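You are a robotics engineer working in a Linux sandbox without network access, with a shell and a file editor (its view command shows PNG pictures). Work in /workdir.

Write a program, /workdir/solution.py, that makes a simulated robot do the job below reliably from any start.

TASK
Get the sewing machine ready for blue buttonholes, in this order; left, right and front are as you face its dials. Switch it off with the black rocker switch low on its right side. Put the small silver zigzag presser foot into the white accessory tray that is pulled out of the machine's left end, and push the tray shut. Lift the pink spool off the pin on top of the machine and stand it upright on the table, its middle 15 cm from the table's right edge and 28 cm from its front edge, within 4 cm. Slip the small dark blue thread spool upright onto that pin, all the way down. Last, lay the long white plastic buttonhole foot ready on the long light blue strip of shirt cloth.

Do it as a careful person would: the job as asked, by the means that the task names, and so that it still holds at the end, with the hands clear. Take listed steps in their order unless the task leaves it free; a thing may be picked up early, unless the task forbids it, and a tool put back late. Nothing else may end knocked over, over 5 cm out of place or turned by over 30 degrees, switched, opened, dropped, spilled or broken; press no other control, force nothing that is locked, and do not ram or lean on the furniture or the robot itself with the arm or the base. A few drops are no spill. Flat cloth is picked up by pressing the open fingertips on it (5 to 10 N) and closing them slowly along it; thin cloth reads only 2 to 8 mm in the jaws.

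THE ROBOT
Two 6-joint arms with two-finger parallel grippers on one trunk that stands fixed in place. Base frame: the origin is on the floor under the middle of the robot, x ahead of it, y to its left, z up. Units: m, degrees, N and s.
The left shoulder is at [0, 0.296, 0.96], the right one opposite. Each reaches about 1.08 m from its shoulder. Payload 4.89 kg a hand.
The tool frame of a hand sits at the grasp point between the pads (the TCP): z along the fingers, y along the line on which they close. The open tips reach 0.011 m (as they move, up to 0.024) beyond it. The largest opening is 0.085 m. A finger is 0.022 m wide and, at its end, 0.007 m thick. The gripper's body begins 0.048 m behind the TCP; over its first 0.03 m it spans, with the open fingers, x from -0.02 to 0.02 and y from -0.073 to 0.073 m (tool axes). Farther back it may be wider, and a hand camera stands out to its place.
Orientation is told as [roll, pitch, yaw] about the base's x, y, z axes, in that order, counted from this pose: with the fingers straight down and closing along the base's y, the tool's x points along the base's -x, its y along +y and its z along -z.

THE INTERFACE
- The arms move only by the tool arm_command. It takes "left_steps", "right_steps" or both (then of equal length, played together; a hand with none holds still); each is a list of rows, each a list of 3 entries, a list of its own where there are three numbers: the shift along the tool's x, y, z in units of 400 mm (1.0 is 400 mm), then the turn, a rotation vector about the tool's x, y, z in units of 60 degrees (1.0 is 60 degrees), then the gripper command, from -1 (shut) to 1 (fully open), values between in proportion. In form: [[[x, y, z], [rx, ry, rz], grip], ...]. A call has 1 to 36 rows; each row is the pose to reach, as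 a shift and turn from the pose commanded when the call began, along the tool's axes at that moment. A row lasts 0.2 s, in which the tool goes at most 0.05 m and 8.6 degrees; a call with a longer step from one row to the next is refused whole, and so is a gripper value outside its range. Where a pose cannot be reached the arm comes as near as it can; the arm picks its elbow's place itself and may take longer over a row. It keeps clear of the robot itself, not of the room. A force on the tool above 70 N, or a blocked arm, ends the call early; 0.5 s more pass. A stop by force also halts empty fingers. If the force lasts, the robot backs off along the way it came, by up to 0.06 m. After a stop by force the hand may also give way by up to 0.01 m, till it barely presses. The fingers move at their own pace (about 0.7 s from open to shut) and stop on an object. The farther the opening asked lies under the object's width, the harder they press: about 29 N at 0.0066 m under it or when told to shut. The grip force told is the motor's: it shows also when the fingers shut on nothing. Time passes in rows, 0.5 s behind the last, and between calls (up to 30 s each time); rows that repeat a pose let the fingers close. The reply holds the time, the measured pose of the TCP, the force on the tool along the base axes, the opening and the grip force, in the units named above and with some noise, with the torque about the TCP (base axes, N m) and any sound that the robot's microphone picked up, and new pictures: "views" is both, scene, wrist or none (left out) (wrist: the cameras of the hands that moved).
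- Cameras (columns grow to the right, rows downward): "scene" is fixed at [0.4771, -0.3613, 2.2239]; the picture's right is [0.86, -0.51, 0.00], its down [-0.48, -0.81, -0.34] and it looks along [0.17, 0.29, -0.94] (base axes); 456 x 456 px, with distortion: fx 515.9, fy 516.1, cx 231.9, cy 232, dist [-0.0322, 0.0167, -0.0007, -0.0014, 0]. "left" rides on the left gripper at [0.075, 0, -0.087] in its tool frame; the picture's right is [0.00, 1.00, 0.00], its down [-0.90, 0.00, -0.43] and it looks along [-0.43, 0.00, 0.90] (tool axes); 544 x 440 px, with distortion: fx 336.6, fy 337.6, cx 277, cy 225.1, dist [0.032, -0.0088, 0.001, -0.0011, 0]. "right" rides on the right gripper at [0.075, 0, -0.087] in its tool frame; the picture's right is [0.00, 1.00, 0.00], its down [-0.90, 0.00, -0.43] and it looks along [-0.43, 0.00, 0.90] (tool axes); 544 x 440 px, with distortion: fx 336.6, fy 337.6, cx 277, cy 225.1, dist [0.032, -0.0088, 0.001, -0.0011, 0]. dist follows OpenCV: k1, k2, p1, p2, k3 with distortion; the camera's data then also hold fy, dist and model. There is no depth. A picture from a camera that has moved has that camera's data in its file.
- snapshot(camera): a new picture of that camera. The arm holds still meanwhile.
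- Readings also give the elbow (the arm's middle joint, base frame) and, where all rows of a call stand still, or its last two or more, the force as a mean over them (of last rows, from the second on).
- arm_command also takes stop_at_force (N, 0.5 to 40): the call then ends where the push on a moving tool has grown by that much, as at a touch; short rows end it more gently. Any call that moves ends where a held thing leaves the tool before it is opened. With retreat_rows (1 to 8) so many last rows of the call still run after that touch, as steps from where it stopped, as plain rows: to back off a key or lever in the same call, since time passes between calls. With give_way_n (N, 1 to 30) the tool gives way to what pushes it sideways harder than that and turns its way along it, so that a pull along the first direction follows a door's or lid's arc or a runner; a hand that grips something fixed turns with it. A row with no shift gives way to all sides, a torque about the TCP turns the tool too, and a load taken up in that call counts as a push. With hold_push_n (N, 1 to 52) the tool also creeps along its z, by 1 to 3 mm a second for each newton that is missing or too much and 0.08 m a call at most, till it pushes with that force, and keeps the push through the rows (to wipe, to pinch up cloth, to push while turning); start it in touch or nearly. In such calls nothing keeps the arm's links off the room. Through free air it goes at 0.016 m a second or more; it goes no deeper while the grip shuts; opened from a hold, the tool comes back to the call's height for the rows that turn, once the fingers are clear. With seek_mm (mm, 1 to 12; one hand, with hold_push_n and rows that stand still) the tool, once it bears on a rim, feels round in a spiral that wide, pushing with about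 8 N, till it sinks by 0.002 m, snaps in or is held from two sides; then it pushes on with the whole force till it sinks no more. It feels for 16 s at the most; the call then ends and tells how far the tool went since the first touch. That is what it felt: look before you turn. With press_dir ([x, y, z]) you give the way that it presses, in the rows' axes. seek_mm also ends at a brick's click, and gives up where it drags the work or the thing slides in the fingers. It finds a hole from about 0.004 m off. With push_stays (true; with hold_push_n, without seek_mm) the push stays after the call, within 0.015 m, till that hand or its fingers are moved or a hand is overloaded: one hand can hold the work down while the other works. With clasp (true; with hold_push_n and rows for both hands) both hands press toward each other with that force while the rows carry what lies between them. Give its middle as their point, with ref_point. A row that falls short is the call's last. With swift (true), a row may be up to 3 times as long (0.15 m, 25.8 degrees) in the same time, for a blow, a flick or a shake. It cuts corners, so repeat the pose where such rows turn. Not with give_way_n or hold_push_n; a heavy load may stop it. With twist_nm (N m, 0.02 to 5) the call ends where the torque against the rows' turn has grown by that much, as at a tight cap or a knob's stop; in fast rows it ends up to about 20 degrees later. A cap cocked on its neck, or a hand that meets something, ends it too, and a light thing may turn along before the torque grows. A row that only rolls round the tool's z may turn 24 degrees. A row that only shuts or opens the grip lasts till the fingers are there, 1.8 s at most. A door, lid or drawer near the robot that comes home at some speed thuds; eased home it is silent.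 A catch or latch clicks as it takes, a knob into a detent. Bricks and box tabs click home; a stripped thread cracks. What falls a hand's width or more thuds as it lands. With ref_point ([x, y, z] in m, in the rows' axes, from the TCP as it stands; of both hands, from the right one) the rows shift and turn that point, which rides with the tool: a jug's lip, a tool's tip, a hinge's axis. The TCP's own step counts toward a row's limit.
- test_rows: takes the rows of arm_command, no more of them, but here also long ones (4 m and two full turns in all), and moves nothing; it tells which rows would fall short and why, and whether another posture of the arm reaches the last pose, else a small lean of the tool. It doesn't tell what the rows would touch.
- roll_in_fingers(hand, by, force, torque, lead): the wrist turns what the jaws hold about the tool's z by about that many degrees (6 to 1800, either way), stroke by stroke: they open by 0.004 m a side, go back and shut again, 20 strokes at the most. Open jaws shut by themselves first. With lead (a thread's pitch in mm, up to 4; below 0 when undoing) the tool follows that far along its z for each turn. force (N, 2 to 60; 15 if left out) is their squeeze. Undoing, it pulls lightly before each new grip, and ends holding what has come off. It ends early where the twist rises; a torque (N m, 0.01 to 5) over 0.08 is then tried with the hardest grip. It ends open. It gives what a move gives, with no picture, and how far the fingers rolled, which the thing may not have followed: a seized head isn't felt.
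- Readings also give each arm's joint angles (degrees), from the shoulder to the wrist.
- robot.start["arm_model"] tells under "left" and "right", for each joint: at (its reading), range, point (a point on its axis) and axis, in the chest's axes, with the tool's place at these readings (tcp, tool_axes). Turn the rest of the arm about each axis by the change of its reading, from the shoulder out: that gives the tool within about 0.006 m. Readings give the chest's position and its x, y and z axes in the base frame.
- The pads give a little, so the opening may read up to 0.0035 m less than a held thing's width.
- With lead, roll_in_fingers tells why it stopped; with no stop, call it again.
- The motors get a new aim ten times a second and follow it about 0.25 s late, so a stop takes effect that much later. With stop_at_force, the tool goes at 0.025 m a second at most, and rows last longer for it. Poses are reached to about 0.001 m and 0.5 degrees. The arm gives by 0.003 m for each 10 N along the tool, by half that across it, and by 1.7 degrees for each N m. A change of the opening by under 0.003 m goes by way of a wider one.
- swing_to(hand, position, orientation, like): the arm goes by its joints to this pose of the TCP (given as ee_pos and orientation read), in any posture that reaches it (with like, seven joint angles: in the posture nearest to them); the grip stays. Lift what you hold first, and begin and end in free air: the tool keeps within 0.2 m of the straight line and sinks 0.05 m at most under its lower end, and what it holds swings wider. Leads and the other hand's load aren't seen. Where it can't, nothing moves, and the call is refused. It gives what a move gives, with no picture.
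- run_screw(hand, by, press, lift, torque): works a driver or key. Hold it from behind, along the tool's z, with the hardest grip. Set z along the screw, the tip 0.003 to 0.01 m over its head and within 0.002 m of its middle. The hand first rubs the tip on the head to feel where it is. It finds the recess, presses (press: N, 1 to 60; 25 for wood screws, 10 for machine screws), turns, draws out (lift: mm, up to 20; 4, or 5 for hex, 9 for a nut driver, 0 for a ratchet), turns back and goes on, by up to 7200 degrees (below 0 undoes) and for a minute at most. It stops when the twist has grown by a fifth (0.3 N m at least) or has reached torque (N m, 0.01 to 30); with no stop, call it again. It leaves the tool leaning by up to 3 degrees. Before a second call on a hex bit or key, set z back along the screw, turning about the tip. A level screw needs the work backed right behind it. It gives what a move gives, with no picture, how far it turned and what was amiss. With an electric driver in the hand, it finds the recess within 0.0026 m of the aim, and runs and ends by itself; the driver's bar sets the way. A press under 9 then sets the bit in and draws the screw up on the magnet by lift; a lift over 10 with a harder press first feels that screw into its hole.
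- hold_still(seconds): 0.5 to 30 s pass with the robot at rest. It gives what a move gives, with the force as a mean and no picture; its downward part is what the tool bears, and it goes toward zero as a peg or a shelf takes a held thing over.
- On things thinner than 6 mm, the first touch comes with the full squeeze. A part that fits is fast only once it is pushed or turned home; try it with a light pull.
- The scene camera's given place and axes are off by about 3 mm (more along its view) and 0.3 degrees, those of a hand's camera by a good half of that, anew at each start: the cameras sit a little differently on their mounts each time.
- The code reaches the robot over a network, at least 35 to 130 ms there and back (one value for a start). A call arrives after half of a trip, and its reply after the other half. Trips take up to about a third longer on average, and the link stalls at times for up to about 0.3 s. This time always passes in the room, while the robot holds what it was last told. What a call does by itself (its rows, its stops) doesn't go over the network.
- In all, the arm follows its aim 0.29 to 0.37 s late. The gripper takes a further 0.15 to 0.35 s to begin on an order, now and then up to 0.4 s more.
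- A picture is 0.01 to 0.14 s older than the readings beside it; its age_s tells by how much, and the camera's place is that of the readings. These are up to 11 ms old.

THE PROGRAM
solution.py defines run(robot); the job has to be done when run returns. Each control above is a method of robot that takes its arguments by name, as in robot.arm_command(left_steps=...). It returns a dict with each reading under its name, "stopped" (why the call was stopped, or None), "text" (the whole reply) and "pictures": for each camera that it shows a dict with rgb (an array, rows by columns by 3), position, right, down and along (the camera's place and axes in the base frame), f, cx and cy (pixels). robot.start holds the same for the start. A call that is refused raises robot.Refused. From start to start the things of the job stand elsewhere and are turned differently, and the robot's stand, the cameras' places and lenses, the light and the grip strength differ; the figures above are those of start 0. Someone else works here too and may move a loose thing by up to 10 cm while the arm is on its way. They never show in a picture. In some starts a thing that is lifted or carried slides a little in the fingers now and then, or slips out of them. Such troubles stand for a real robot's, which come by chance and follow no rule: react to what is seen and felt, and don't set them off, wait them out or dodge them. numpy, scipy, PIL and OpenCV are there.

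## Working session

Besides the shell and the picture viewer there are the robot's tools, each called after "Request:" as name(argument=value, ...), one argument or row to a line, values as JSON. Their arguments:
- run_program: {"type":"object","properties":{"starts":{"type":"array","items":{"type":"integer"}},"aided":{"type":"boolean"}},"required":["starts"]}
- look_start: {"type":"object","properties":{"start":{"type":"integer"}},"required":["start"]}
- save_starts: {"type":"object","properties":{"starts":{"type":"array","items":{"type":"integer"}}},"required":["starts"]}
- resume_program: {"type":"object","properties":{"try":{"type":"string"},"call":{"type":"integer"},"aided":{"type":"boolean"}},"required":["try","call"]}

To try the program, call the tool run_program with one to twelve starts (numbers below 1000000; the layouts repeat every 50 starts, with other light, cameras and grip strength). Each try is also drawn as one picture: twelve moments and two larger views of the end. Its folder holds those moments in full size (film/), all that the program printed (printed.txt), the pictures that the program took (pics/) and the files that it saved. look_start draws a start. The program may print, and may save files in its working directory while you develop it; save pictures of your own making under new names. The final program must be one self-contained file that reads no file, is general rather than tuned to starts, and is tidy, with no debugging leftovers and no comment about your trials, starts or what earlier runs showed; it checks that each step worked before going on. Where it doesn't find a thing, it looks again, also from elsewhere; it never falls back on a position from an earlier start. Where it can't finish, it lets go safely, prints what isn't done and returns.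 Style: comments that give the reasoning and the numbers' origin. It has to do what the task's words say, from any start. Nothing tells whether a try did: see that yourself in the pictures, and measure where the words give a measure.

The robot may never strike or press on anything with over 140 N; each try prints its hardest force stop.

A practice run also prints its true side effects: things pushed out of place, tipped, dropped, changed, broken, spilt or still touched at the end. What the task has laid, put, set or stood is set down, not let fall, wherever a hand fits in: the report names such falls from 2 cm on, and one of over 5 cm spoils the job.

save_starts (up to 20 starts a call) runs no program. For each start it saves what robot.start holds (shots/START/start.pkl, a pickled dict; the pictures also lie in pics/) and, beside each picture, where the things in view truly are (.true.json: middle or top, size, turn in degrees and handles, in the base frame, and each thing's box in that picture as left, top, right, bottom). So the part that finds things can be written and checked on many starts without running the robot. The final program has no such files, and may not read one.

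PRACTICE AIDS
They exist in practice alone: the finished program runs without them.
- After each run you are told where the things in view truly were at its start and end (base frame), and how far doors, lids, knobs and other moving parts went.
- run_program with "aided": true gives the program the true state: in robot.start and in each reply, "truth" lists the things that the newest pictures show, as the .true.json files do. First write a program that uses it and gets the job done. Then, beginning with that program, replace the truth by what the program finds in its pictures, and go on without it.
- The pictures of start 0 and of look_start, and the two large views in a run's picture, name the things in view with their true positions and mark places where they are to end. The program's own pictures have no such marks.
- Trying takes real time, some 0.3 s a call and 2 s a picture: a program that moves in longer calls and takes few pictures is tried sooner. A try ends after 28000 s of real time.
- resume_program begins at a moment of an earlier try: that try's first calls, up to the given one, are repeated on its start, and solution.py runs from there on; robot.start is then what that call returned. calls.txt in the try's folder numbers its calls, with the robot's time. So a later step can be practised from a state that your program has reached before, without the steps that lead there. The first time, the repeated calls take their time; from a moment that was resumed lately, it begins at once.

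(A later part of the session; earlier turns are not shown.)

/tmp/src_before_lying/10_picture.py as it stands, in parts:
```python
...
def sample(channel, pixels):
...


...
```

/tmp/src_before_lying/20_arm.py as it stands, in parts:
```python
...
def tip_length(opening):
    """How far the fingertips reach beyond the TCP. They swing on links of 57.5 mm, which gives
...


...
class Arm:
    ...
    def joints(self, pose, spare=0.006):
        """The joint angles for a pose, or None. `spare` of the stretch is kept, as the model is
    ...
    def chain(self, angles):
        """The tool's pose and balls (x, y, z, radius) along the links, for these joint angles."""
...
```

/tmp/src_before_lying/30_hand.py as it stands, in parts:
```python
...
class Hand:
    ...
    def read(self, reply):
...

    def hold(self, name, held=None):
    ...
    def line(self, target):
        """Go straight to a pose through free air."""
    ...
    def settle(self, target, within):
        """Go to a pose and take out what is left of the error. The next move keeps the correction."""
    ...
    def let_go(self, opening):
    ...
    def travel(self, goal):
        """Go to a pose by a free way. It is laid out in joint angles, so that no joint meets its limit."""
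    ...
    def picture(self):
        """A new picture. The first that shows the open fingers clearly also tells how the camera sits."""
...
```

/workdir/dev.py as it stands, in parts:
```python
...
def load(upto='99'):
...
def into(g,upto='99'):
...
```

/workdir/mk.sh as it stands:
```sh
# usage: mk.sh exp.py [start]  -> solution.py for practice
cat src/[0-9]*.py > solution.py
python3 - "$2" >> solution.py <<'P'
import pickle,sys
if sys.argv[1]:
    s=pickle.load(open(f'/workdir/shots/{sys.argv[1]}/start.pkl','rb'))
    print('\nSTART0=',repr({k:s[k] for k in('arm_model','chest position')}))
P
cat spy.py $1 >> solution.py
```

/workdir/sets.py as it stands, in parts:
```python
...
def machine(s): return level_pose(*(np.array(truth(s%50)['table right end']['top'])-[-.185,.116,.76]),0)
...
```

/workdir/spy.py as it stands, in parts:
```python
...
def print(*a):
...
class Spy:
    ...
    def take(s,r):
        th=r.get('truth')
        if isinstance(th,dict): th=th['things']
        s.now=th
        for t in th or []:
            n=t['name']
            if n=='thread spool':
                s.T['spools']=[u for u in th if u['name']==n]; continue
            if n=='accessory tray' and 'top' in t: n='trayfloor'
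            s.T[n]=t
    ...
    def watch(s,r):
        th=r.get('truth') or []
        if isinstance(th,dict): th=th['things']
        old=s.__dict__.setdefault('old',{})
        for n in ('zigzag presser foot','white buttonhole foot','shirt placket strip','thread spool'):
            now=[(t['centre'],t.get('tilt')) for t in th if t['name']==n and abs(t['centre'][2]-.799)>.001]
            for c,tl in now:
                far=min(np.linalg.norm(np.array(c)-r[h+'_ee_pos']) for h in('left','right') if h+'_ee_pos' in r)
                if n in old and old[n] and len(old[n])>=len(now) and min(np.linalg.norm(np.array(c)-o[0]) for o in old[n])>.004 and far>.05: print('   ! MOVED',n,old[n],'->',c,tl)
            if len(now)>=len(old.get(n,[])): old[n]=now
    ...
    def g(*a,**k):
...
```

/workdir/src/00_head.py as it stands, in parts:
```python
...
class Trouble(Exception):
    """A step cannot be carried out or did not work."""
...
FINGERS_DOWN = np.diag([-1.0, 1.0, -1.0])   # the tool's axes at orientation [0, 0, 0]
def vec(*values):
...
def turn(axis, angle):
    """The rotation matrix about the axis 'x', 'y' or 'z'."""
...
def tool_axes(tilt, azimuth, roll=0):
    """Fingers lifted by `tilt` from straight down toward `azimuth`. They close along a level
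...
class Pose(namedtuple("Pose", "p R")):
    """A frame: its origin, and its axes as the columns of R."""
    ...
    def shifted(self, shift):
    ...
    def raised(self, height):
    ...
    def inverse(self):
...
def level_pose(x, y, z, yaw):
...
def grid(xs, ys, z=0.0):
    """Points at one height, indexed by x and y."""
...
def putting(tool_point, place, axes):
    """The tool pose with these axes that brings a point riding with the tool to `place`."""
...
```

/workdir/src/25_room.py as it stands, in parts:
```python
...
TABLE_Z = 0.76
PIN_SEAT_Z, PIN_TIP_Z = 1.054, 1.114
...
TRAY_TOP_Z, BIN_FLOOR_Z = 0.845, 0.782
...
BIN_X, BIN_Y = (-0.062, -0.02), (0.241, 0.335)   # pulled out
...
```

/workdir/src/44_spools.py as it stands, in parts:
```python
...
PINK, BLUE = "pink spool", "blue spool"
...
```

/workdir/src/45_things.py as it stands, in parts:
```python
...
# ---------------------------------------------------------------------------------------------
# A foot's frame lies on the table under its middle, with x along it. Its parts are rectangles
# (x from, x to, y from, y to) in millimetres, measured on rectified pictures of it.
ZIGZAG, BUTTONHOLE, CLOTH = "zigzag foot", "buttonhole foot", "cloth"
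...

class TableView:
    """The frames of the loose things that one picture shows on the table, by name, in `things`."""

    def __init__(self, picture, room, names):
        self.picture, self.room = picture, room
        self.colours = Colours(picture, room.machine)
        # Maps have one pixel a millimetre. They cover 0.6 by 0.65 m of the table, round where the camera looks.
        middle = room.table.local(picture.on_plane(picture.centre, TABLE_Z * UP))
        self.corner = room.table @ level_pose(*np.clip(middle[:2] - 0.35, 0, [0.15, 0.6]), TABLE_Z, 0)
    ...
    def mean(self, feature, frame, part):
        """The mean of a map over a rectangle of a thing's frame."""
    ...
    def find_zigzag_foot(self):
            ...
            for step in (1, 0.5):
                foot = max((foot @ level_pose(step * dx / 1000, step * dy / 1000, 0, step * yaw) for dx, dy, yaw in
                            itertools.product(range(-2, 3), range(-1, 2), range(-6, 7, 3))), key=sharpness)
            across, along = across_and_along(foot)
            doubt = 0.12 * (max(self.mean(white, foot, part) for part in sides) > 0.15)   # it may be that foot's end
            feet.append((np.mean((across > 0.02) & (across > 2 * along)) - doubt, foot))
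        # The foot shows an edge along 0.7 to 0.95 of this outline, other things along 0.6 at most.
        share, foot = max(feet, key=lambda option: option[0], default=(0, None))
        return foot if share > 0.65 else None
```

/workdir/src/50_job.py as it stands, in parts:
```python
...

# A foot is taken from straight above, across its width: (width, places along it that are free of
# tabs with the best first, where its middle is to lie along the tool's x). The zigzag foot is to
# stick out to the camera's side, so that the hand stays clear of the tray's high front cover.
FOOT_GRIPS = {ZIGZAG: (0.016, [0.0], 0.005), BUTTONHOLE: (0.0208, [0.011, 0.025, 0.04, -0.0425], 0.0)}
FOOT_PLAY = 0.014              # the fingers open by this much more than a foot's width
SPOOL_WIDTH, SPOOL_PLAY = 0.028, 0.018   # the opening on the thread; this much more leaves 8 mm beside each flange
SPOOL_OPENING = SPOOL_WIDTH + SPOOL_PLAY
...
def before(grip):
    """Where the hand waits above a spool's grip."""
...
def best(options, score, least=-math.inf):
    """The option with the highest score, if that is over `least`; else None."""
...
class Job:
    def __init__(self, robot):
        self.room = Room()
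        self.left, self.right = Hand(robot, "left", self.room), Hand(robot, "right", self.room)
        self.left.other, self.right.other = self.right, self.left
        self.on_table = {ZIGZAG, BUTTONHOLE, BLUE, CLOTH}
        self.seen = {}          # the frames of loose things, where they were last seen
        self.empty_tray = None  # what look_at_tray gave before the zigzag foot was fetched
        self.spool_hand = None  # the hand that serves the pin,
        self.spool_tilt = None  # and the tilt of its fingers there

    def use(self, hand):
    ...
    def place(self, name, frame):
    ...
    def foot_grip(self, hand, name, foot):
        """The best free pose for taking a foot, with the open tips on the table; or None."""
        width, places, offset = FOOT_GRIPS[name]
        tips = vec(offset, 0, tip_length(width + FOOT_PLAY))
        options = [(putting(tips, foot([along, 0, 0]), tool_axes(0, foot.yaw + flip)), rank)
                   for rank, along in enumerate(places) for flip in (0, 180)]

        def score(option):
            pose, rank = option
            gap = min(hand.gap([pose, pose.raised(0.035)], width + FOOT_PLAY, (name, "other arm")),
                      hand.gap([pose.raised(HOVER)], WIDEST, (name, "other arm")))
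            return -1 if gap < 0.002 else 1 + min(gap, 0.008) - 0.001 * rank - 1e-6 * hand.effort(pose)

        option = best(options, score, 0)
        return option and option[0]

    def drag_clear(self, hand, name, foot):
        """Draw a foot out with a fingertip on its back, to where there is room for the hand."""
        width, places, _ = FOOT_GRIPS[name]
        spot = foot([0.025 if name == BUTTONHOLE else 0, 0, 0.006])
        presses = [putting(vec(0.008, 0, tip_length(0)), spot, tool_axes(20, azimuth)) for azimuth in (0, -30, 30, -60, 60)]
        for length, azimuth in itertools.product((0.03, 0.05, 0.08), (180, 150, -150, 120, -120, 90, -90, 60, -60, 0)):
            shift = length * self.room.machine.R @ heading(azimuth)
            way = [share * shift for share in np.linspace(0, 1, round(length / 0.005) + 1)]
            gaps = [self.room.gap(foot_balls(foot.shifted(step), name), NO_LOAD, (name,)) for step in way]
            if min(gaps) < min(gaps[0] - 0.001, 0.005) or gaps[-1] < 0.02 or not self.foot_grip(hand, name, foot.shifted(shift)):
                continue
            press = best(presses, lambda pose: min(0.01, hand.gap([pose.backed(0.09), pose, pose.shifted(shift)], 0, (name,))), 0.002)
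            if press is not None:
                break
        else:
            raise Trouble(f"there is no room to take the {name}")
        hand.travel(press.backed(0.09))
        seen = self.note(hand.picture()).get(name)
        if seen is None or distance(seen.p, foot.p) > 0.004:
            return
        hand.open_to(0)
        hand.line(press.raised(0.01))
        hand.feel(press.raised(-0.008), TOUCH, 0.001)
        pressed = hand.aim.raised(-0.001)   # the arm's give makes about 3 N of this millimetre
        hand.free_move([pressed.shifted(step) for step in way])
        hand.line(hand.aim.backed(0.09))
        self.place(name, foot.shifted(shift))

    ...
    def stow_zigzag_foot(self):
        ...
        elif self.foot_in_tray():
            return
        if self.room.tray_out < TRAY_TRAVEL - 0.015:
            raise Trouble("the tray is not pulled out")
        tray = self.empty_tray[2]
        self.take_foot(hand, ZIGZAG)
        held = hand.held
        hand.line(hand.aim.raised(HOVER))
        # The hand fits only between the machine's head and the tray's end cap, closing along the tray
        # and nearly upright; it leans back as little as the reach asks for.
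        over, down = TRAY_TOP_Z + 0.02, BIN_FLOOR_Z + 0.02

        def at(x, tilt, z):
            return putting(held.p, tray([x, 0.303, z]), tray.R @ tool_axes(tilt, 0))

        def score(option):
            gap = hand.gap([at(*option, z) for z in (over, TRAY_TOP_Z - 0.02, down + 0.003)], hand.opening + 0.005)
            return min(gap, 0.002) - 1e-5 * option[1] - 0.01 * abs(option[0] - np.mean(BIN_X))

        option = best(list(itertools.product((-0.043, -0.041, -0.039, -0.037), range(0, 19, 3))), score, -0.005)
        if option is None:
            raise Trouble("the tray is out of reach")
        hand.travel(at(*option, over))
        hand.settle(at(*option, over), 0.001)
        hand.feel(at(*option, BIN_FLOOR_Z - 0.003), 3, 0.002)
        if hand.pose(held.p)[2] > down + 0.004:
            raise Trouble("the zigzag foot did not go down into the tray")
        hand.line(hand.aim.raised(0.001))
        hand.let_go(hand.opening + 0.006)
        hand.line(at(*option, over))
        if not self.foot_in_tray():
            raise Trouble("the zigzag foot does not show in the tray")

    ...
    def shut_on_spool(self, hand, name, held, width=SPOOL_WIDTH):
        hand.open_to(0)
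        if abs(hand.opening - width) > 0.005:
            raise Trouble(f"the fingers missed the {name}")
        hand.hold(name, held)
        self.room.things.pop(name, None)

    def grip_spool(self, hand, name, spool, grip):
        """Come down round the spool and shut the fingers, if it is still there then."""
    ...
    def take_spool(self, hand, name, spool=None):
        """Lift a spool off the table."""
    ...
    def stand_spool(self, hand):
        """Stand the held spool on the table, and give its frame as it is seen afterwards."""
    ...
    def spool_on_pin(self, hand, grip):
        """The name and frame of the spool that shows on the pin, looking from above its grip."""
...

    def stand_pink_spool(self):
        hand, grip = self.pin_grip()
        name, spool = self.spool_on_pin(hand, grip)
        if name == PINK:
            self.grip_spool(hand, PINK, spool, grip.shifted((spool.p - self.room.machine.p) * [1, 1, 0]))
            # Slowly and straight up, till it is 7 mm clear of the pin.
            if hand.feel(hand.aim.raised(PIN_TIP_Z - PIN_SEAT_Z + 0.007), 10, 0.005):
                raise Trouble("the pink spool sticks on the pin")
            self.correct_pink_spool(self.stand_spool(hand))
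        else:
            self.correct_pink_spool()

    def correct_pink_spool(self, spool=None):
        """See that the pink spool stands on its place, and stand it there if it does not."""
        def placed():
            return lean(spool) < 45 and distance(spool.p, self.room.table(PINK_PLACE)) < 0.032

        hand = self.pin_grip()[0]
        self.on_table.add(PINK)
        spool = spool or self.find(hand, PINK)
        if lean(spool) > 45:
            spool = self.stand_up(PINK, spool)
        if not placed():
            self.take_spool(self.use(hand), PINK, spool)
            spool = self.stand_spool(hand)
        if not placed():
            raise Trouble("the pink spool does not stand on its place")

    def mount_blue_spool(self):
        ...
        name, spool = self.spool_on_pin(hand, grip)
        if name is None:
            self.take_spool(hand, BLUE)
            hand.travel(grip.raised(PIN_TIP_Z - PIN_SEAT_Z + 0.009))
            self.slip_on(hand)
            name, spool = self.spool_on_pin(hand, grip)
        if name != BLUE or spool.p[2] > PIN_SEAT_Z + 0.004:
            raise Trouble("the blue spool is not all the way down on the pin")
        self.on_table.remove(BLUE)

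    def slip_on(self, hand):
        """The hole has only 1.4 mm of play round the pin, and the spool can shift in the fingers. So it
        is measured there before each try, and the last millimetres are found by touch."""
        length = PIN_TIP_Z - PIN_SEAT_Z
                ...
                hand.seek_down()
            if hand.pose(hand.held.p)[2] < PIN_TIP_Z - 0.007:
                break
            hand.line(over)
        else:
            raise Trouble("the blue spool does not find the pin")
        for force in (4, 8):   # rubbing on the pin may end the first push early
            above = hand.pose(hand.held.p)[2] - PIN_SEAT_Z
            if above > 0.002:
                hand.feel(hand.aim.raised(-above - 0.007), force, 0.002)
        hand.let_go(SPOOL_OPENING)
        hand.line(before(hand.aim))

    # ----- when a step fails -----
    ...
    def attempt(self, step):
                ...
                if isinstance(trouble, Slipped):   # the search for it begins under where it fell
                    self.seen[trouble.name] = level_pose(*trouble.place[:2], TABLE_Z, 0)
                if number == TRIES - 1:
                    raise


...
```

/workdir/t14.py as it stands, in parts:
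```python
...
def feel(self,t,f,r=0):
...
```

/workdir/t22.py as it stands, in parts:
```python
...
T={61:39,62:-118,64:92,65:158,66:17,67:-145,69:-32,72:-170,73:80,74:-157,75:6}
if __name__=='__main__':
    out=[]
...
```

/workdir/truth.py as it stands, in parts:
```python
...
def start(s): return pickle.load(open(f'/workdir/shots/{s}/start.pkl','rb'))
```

```bash
cd /workdir; python3 - <<'E'
def rep(f,a,b):
    s=open(f).read(); assert s.count(a)==1,(f,a,s.count(a)); open(f,'w').write(s.replace(a,b))
f='src/45_things.py'
rep(f,'''class TableView:''','''def toe_evidence(picture, foot):
    """How clearly the ground shows through the zigzag foot's needle slot (4.5 mm from its middle) and
    through the slit between its toes, if these lie toward the frame's x."""
    def colours(xs, ys):
        pixels = picture.pixels(foot(grid(xs, ys, 2) / 1000))
        return np.log([sample(picture.rgb[..., k], pixels).ravel() + 10 for k in range(3)]).T

    def steel(xs, ys):
        return np.linalg.norm(colours(xs, ys) - ground, axis=1).mean()

    ground = np.median(colours(range(-14, 15, 2), (-12, 12)), axis=0)
    along, across = np.arange(7, 15, 0.5), np.arange(-2.5, 2.6, 0.5)
    return (max(steel([x - 3, x + 3], across) - steel([x], across) for x in (3.5, 4.5, 5.5))
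            + max(steel(along, [y - 2.5, y + 2.5]) - steel(along, [y]) for y in (-0.7, 0, 0.7)))


class TableView:''')
rep(f,'''        return foot if share > 0.65 else None
''','''        if share < 0.65:
            return None
        return max((foot, foot @ level_pose(0, 0, 0, 180)), key=lambda frame: toe_evidence(picture, frame))
''')
rep(f,"with x along it. Its parts","with x toward its toes. Its parts") if False else None
f='src/50_job.py'
rep(f,'''# A foot is taken from straight above, across its width: (width, places along it that are free of
# tabs with the best first, where its middle is to lie along the tool's x). The zigzag foot is to
# stick out to the camera's side, so that the hand stays clear of the tray's high front cover.
FOOT_GRIPS = {ZIGZAG: (0.016, [0.0], 0.005), BUTTONHOLE: (0.0208, [0.011, 0.025, 0.04, -0.0425], 0.0)}
''','''# A foot is taken from straight above, across its width: (width, places along it with the best first).
# On the zigzag foot the pads have to cover the upturned toes: held by its flat sole alone, it rolls
# over. On the buttonhole foot they keep off the tabs.
FOOT_GRIPS = {ZIGZAG: (0.016, [0.005]), BUTTONHOLE: (0.0208, [0.011, 0.025, 0.04, -0.0425])}
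''')
rep(f,'''        width, places, offset = FOOT_GRIPS[name]
        tips = vec(offset, 0, tip_length(width + FOOT_PLAY))
        options = [(putting(tips, foot([along, 0, 0]), tool_axes(0, foot.yaw + flip)), rank)
                   for rank, along in enumerate(places) for flip in (0, 180)]
''','''        width, places = FOOT_GRIPS[name]
        tips = vec(0, 0, tip_length(width + FOOT_PLAY))
        # The zigzag foot's heel is best on the camera's side: the hand then goes into the tray unrolled.
        options = [(putting(tips, foot([along, 0, 0]), tool_axes(0, foot.yaw + flip)), rank + 10 * (name == ZIGZAG and flip > 0))
                   for rank, along in enumerate(places) for flip in (0, 180)]
''')
rep(f,'''        width, places, _ = FOOT_GRIPS[name]
        spot =''','''        spot =''')
rep(f,'''        # The hand fits only between the machine's head and the tray's end cap, closing along the tray
        # and nearly upright; it leans back as little as the reach asks for.
        over, down = TRAY_TOP_Z + 0.02, BIN_FLOOR_Z + 0.02

        def at(x, tilt, z):
            return putting(held.p, tray([x, 0.303, z]), tray.R @ tool_axes(tilt, 0))

        def score(option):
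            gap = hand.gap([at(*option, z) for z in (over, TRAY_TOP_Z - 0.02, down + 0.003)], hand.opening + 0.005)
            return min(gap, 0.002) - 1e-5 * option[1] - 0.01 * abs(option[0] - np.mean(BIN_X))

        option = best(list(itertools.product((-0.043, -0.041, -0.039, -0.037), range(0, 19, 3))), score, -0.005)
        if option is None:
            raise Trouble("the tray is out of reach")
        hand.travel(at(*option, over))
        hand.settle(at(*option, over), 0.001)
''','''        # The hand fits only between the machine's head and the tray's end cap, closing along the tray
        # and nearly upright; it leans back as little as the reach asks for. The foot's heel goes to
        # the front, which keeps the fingers off the high front cover.
        over, inside, down = TRAY_TOP_Z + 0.02, BIN_FLOOR_Z + 0.04, BIN_FLOOR_Z + 0.02

        def at(x, tilt, azimuth, z):
            return putting(held.p, tray([x, 0.303, z]), tray.R @ tool_axes(tilt, azimuth, 180 * (held.p[0] < 0)))

        def score(option):
            gap = hand.gap([at(*option, z) for z in (over, inside, down + 0.003)], hand.opening + 0.005)
            return min(gap, 0.002) - 1e-5 * (option[1] + 2 * abs(option[2])) - 0.01 * abs(option[0] - np.mean(BIN_X))

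        option = best(list(itertools.product((-0.043, -0.041, -0.039, -0.037), range(0, 19, 3), (0, -6, 6))), score, -0.005)
        if option is None:
            raise Trouble("the tray is out of reach")
        # Down to 4 cm over the floor there is room behind the bin, so no time is lost so high over it.
        roomy = 0.004 * tray.R[:, 0]
        hand.travel(at(*option, over).shifted(roomy))
        hand.line(at(*option, inside).shifted(roomy))
        hand.settle(at(*option, inside), 0.001)
''')
E
cat > t24.py <<'E'
from dev import *
import pickle
m=into(globals())
class Fake:
    def __init__(s,st): s.start=st
def job_for(k):
    st=pickle.load(open(f'shots/{k}/start.pkl','rb')); j=Job(Fake(st)); T={}
    for f in glob.glob(f'shots/{k}/pics/*.true.json'):
        t=json.load(open(f)); t=t['things'] if isinstance(t,dict) else t
        for u in t:
            n=u['name']
            if n=='thread spool': n='pink' if u['centre'][2]>1.05 else 'blue' if u['centre'][2]<.79 else 'x'
            T.setdefault(n,u)
    px,py=T['pink']['centre'][:2]; r=j.room
    r.machine=level_pose(px,py,0,0); r.table=r.machine.shifted(vec(-.515,-.074,0))
    for n,t in((ZIGZAG,'zigzag presser foot'),(BUTTONHOLE,'white buttonhole foot'),(BLUE,'blue'),(CLOTH,'shirt placket strip')):
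        if t in T: j.place(n,level_pose(*T[t]['centre'][:2],TABLE_Z,T[t].get('yaw',90)-90))
    for h in(j.left,j.right): h.angles=vec(-20,-20,95,75,90,-20); h.pose=h.aim=h.arm.chain(h.angles)[0]
    return j
if __name__=='__main__':
  for k in range(50):
    j=job_for(k); h=j.left; foot=j.seen.get(ZIGZAG); g=foot and j.foot_grip(h,ZIGZAG,foot); out=[]
    fl=None if g is None else int((g.inverse()@foot).p[0]<0)
    j.room.things.pop(ZIGZAG,None); tray=j.room.machine
    for sgn in(1,-1):
        held=Pose(vec(.005*sgn,0,.0237),FINGERS_DOWN@turn('z',0 if sgn>0 else 180)); h.hold(ZIGZAG,held); h.opening=.016
        over, inside, down = TRAY_TOP_Z + 0.02, BIN_FLOOR_Z + 0.04, BIN_FLOOR_Z + 0.02
        at=lambda x,tilt,az,z: putting(held.p, tray([x, 0.303, z]), tray.R @ tool_axes(tilt, az, 180 * (held.p[0] < 0)))
        G=lambda o:h.gap([at(*o, z) for z in (over, inside, down + 0.003)], .021)
        o=best(list(itertools.product((-0.043, -0.041, -0.039, -0.037), range(0, 19, 3), (0, -6, 6))),lambda o:min(G(o),.002)-1e-5*(o[1]+2*abs(o[2]))-.01*abs(o[0]+.041),-.005)
        out.append(o and (o,round(G(o)*1000,1),round(h.gap([at(*o,z).shifted(vec(.004,0,0)) for z in(over,inside)])*1000,1),int(h.arm.joints(at(*o,over))[5])))
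    print(k,j.room.machine.p[:2].round(2),'flip',fl,*out)
E
python3 t24.py | sed 's/np.float64//g'
```

```text
0 [ 1.02 -0.18] flip 0 ((-0.039, 15, 0), (-2.1), -1000.0, 10) ((-0.039, 15, 0), (-2.1), -1000.0, -169)
1 [ 0.87 -0.03] flip 0 ((-0.041, 0, 0), (3.9), (7.0), 0) ((-0.037, 15, 6), (-1.9), (5.2), -172)
2 [0.82 0.02] flip 0 ((-0.041, 0, 0), (3.9), (7.0), -3) ((-0.041, 0, -6), (3.9), (6.8), 170)
3 [0.92 0.12] flip 0 ((-0.041, 0, 0), (3.9), (7.0), -9) ((-0.041, 0, 0), (3.9), (7.0), 170)
4 [ 0.82 -0.03] flip 0 ((-0.041, 0, 0), (3.9), (7.0), 0) ((-0.037, 12, 6), (0.4), (5.7), -172)
5 [0.82 0.02] flip 0 ((-0.041, 0, 0), (3.9), (7.0), -3) ((-0.041, 0, -6), (3.9), (6.8), 170)
6 [ 0.77 -0.03] flip 0 ((-0.041, 0, 0), (3.9), (7.0), 0) ((-0.037, 9, 6), (2.0), (6.3), -172)
7 [ 0.87 -0.03] flip 0 ((-0.041, 0, 0), (3.9), (7.0), 0) ((-0.037, 15, 6), (-1.9), (5.2), -172)
8 [ 0.87 -0.03] flip 0 ((-0.041, 0, 0), (3.9), (7.0), 0) ((-0.037, 15, 6), (-1.9), -1000.0, -172)
9 [ 1.02 -0.18] flip None ((-0.037, 15, -6), (-1.9), -1000.0, 3) ((-0.039, 15, 0), (-2.1), -1000.0, -169)
10 [ 0.77 -0.03] flip 0 ((-0.041, 0, 0), (3.9), (7.0), 0) ((-0.037, 9, 6), (2.0), (6.3), -172)
11 [ 0.87 -0.13] flip 0 ((-0.041, 0, 0), (3.9), (7.0), 7) ((-0.041, 0, 0), (3.9), (7.0), -172)
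12 [ 0.77 -0.03] flip 0 ((-0.041, 0, 0), (3.9), (7.0), 0) ((-0.037, 9, 6), (2.0), (6.3), -172)
13 [0.92 0.02] flip 0 ((-0.041, 0, 0), (3.9), (7.0), -2) ((-0.041, 0, -6), (3.9), (6.8), 171)
14 [ 0.77 -0.03] flip 0 ((-0.041, 0, 0), (3.9), (7.0), 0) ((-0.037, 9, 6), (2.0), (6.3), -172)
15 [ 0.87 -0.03] flip 0 ((-0.041, 0, 0), (3.9), (7.0), 0) ((-0.037, 15, 6), (-1.9), (5.2), -172)
16 [ 0.92 -0.08] flip 0 ((-0.041, 0, 0), (3.9), (7.0), 4) ((-0.041, 0, 6), (3.9), (7.8), -169)
17 [ 0.87 -0.03] flip 0 ((-0.041, 0, 0), (3.9), (7.0), 0) ((-0.037, 15, 6), (-1.9), (5.2), -172)
18 [ 0.97 -0.03] flip 0 ((-0.041, 0, 0), (3.9), (7.0), 0) None
19 [ 0.77 -0.13] flip 0 ((-0.041, 0, 0), (3.9), (7.0), 9) ((-0.041, 0, 0), (3.9), (7.0), -170)
20 [ 0.77 -0.23] flip 0 ((-0.041, 0, 0), (3.9), (7.0), 16) ((-0.041, 0, 0), (3.9), (7.0), -163)
21 [1.02 0.02] flip 0 ((-0.041, 6, 0), (2.9), -1000.0, -2) ((-0.039, 6, -6), (3.0), -1000.0, 171)
22 [ 0.87 -0.08] flip 0 ((-0.041, 0, 0), (3.9), (7.0), 4) ((-0.041, 0, 6), (3.9), (7.8), -169)
23 [ 0.82 -0.08] flip 0 ((-0.041, 0, 0), (3.9), (7.0), 4) ((-0.041, 0, 6), (3.9), (7.8), -169)
24 [0.77 0.07] flip 0 ((-0.041, 0, 0), (3.9), (7.0), -7) ((-0.041, 0, 0), (3.9), (7.0), 172)
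25 [ 1.02 -0.18] flip 0 ((-0.037, 15, -6), (-1.9), -1000.0, 3) ((-0.039, 15, 0), (-2.1), -1000.0, -169)
26 [ 0.97 -0.13] flip 1 ((-0.041, 3, 0), (3.7), (7.0), 7) ((-0.041, 3, 0), (3.7), (7.0), -172)
27 [ 1.02 -0.18] flip 0 ((-0.039, 15, 0), (-2.1), -1000.0, 10) ((-0.039, 15, 0), (-2.1), -1000.0, -169)
28 [0.92 0.12] flip 0 ((-0.041, 0, 0), (3.9), (7.0), -9) ((-0.041, 0, 0), (3.9), (7.0), 170)
29 [ 0.82 -0.18] flip 0 ((-0.041, 0, 0), (3.9), (7.0), 12) ((-0.041, 0, 0), (3.9), (7.0), -167)
30 [ 0.87 -0.03] flip 0 ((-0.041, 0, 0), (3.9), (7.0), 0) ((-0.037, 15, 6), (-1.9), (5.2), -172)
31 [ 0.97 -0.13] flip 0 ((-0.041, 3, 0), (3.7), (7.0), 7) ((-0.041, 3, 0), (3.7), (7.0), -172)
32 [0.92 0.12] flip 0 ((-0.041, 0, 0), (3.9), (7.0), -9) ((-0.041, 0, 0), (3.9), (7.0), 170)
33 [ 0.87 -0.08] flip 0 ((-0.041, 0, 0), (3.9), (7.0), 4) ((-0.041, 0, 6), (3.9), (7.8), -169)
34 [ 0.77 -0.13] flip 1 ((-0.041, 0, 0), (3.9), (7.0), 9) ((-0.041, 0, 0), (3.9), (7.0), -170)
35 [0.92 0.02] flip 0 ((-0.041, 0, 0), (3.9), (7.0), -2) ((-0.041, 0, -6), (3.9), (6.8), 171)
36 [0.92 0.02] flip 0 ((-0.041, 0, 0), (3.9), (7.0), -2) ((-0.041, 0, -6), (3.9), (6.8), 171)
37 [ 0.92 -0.08] flip 0 ((-0.041, 0, 0), (3.9), (7.0), 4) ((-0.041, 0, 6), (3.9), (7.8), -169)
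38 [0.77 0.17] flip 0 ((-0.041, 0, 0), (3.9), (7.0), -16) ((-0.041, 0, 0), (3.9), (7.0), 163)
39 [0.82 0.02] flip 0 ((-0.041, 0, 0), (3.9), (7.0), -3) ((-0.041, 0, -6), (3.9), (6.8), 170)
40 [ 0.87 -0.03] flip 0 ((-0.041, 0, 0), (3.9), (7.0), 0) ((-0.037, 15, 6), (-1.9), (5.2), -172)
41 [ 0.82 -0.08] flip 0 ((-0.041, 0, 0), (3.9), (7.0), 4) ((-0.041, 0, 6), (3.9), (7.8), -169)
42 [ 0.87 -0.08] flip None ((-0.041, 0, 0), (3.9), (7.0), 4) ((-0.041, 0, 6), (3.9), (7.8), -169)
43 [ 0.92 -0.08] flip 0 ((-0.041, 0, 0), (3.9), (7.0), 4) ((-0.041, 0, 6), (3.9), (7.8), -169)
44 [0.87 0.02] flip 0 ((-0.041, 0, 0), (3.9), (7.0), -3) ((-0.041, 0, -6), (3.9), (6.8), 170)
45 [0.82 0.02] flip 0 ((-0.041, 0, 0), (3.9), (7.0), -3) ((-0.041, 0, -6), (3.9), (6.8), 170)
46 [0.82 0.02] flip 0 ((-0.041, 0, 0), (3.9), (7.0), -3) ((-0.041, 0, -6), (3.9), (6.8), 170)
47 [ 0.77 -0.13] flip 0 ((-0.041, 0, 0), (3.9), (7.0), 9) ((-0.041, 0, 0), (3.9), (7.0), -170)
48 [ 0.82 -0.08] flip 0 ((-0.041, 0, 0), (3.9), (7.0), 4) ((-0.041, 0, 6), (3.9), (7.8), -169)
49 [ 0.77 -0.03] flip 0 ((-0.041, 0, 0), (3.9), (7.0), 0) ((-0.037, 9, 6), (2.0), (6.3), -172)
```

```bash
cd /workdir; cat > rep.py <<'E'
def rep(f,a,b):
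    f='/workdir/src/'+f if '/' not in f else f
    s=open(f).read(); assert s.count(a)==1,(f,a,s.count(a)); open(f,'w').write(s.replace(a,b))
E
python3 - <<'E'
from rep import rep
f='50_job.py'
s=open('src/'+f).read()
a=s.index("        # The hand fits only between the machine's head"); b=s.index("        hand.feel(at(*option, BIN_FLOOR_Z - 0.003)")
s=s[:a]+'''        # The hand fits only between the machine's head and the tray's end cap, closing along the tray
        # and nearly upright; it leans back as little as the reach asks for.
        over, inside, down = TRAY_TOP_Z + 0.02, BIN_FLOOR_Z + 0.04, BIN_FLOOR_Z + 0.02

        def at(x, tilt, roll, z):
            return putting(held.p, tray([x, 0.303, z]), tray.R @ tool_axes(tilt, 0, roll))

        def score(option):
            gap = hand.gap([at(*option, z) for z in (over, inside, down + 0.003)], hand.opening + 0.005)
            return min(gap, 0.002) - 1e-5 * option[1] - 0.01 * abs(option[0] - np.mean(BIN_X))

        option = best(list(itertools.product((-0.043, -0.041, -0.039, -0.037), range(0, 19, 3), (0, 180))), score, -0.005)
        if option is None:
            raise Trouble("the tray is out of reach")
        # The bin's back wall is low. So the foot goes straight on down, a little off the front cover,
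        # and is lined up only where a slip would be a short fall.
        hand.travel(at(*option, over))
        hand.line(at(*option, inside).shifted(0.004 * tray.R[:, 0]))
        hand.settle(at(*option, inside), 0.001)
'''+s[b:]
open('src/'+f,'w').write(s)
rep(f,"        # The zigzag foot's heel is best on the camera's side: the hand then goes into the tray unrolled.\n",
      "        # With the zigzag foot's heel on the camera's side, the fingers stay off the tray's high front cover.\n")
rep(f,'''        self.empty_tray = None ''','''        self.fallen = set()     # the things that have slipped and have not been taken up again
        self.empty_tray = None ''')
rep(f,'''        hand.hold(name, held)
        self.room.things.pop(name, None)
''','''        hand.hold(name, held)
        self.room.things.pop(name, None)
        self.fallen.discard(name)
''')
rep(f,'''        if not placed():
            self.take_spool(self.use(hand), PINK, spool)''','''        if PINK in self.fallen or not placed():
            self.take_spool(self.use(hand), PINK, spool)''')
rep(f,'''                    self.seen[trouble.name] = level_pose(*trouble.place[:2], TABLE_Z, 0)
''','''                    self.seen[trouble.name] = level_pose(*trouble.place[:2], TABLE_Z, 0)
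                    self.fallen.add(trouble.name)
''')
rep(f,'''        if name == PINK:
            self.grip_spool(hand, PINK, spool, grip.shifted((spool.p - self.room.machine.p) * [1, 1, 0]))
            # Slowly and straight up, till it is 7 mm clear of the pin.
            if hand.feel(hand.aim.raised(PIN_TIP_Z - PIN_SEAT_Z + 0.007), 10, 0.005):
                raise Trouble("the pink spool sticks on the pin")
            self.correct_pink_spool(self.stand_spool(hand))
''','''        if name == PINK:
            self.lift_on_pin(hand, PINK, spool, grip, PIN_TIP_Z - PIN_SEAT_Z + 0.007)
            self.correct_pink_spool(self.stand_spool(hand))
''')
rep(f,'''    def stand_pink_spool(self):''','''    def lift_on_pin(self, hand, name, spool, grip, height):
        """Grip the spool that is on the pin, and draw it slowly straight up."""
        self.grip_spool(hand, name, spool, grip.shifted((spool.p - self.room.machine.p) * [1, 1, 0]))
        if hand.feel(hand.aim.raised(height), 10, 0.005):
            raise Trouble(f"the {name} sticks on the pin")

    def lower_on_pin(self, hand):
        for force in (4, 8):   # rubbing on the pin may end the first push early
            above = hand.pose(hand.held.p)[2] - PIN_SEAT_Z
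            if above > 0.002:
                hand.feel(hand.aim.raised(-above - 0.007), force, 0.002)
        hand.let_go(SPOOL_OPENING)
        hand.line(before(hand.aim))

    def stand_pink_spool(self):''')
rep(f,'''        if name is None:
            self.take_spool(hand, BLUE)
            hand.travel(grip.raised(PIN_TIP_Z - PIN_SEAT_Z + 0.009))
            self.slip_on(hand)
            name, spool = self.spool_on_pin(hand, grip)
''','''        if name is None:
            self.take_spool(hand, BLUE)
            hand.travel(grip.raised(PIN_TIP_Z - PIN_SEAT_Z + 0.009))
            self.find_pin(hand)
        elif name == BLUE:   # an earlier try has dropped it there or left it short: seat it by hand
            self.lift_on_pin(hand, BLUE, spool, grip, 0.02)
        if hand.holding:
            self.lower_on_pin(hand)
            name, spool = self.spool_on_pin(hand, grip)
''')
rep(f,'''    def slip_on(self, hand):
        """The hole has only 1.4 mm of play round the pin, and the spool can shift in the fingers. So it
        is measured there before each try, and the last millimetres are found by touch."""''','''    def find_pin(self, hand):
        """Get the held spool's hole over the pin's tip. It has only 1.4 mm of play, and the spool can shift in
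        the fingers. So it is measured there before each try, and the last millimetres are found by touch."""''')
rep(f,'''            if hand.pose(hand.held.p)[2] < PIN_TIP_Z - 0.007:
                break
            hand.line(over)
        else:
            raise Trouble("the blue spool does not find the pin")
        for force in (4, 8):   # rubbing on the pin may end the first push early
            above = hand.pose(hand.held.p)[2] - PIN_SEAT_Z
            if above > 0.002:
                hand.feel(hand.aim.raised(-above - 0.007), force, 0.002)
        hand.let_go(SPOOL_OPENING)
        hand.line(before(hand.aim))
''','''            if hand.pose(hand.held.p)[2] < PIN_TIP_Z - 0.007:
                return
            hand.line(over)
        raise Trouble("the blue spool does not find the pin")
''')
s=open('t24.py').read()
s=s.replace("at=lambda x,tilt,az,z: putting(held.p, tray([x, 0.303, z]), tray.R @ tool_axes(tilt, az, 180 * (held.p[0] < 0)))","at=lambda x,tilt,az,z: putting(held.p, tray([x, 0.303, z]), tray.R @ tool_axes(tilt, 0, az))").replace("(0, -6, 6))","(0,180))").replace("(o[1]+2*abs(o[2]))","o[1]").replace("for z in(over,inside)]","for z in(inside,)]").replace("for k in range(50)","for k in (0,1,2,4,9,18,21,25,26,34)")
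open('t24.py','w').write(s)
E
python3 t24.py | sed 's/np.float64//g'; bash mk.sh e0.py
```

```text
0 [ 1.02 -0.18] flip 0 ((-0.039, 15, 0), (-2.1), (7.0), 10) ((-0.039, 15, 180), (-2.1), (7.0), -169)
1 [ 0.87 -0.03] flip 0 ((-0.041, 0, 0), (3.9), (7.0), 0) ((-0.037, 0, 0), (0.9), (7.0), 0)
2 [0.82 0.02] flip 0 ((-0.041, 0, 0), (3.9), (7.0), -3) ((-0.037, 0, 0), (0.9), (7.0), -3)
4 [ 0.82 -0.03] flip 0 ((-0.041, 0, 0), (3.9), (7.0), 0) ((-0.037, 0, 0), (0.9), (7.0), 0)
9 [ 1.02 -0.18] flip None ((-0.039, 15, 0), (-2.1), (7.0), 10) ((-0.039, 15, 180), (-2.1), (7.0), -169)
18 [ 0.97 -0.03] flip 0 ((-0.041, 0, 0), (3.9), (7.0), 0) ((-0.037, 0, 0), (0.9), (7.0), 0)
21 [1.02 0.02] flip 0 ((-0.041, 6, 0), (2.9), (7.0), -2) ((-0.037, 6, 0), (-3.0), (7.0), -2)
25 [ 1.02 -0.18] flip 0 ((-0.039, 15, 0), (-2.1), (7.0), 10) ((-0.039, 15, 180), (-2.1), (7.0), -169)
26 [ 0.97 -0.13] flip 1 ((-0.041, 3, 0), (3.7), (7.0), 7) ((-0.041, 3, 180), (3.7), (7.0), -172)
34 [ 0.77 -0.13] flip 1 ((-0.041, 0, 0), (3.9), (7.0), 9) ((-0.041, 0, 180), (3.9), (7.0), -170)
```

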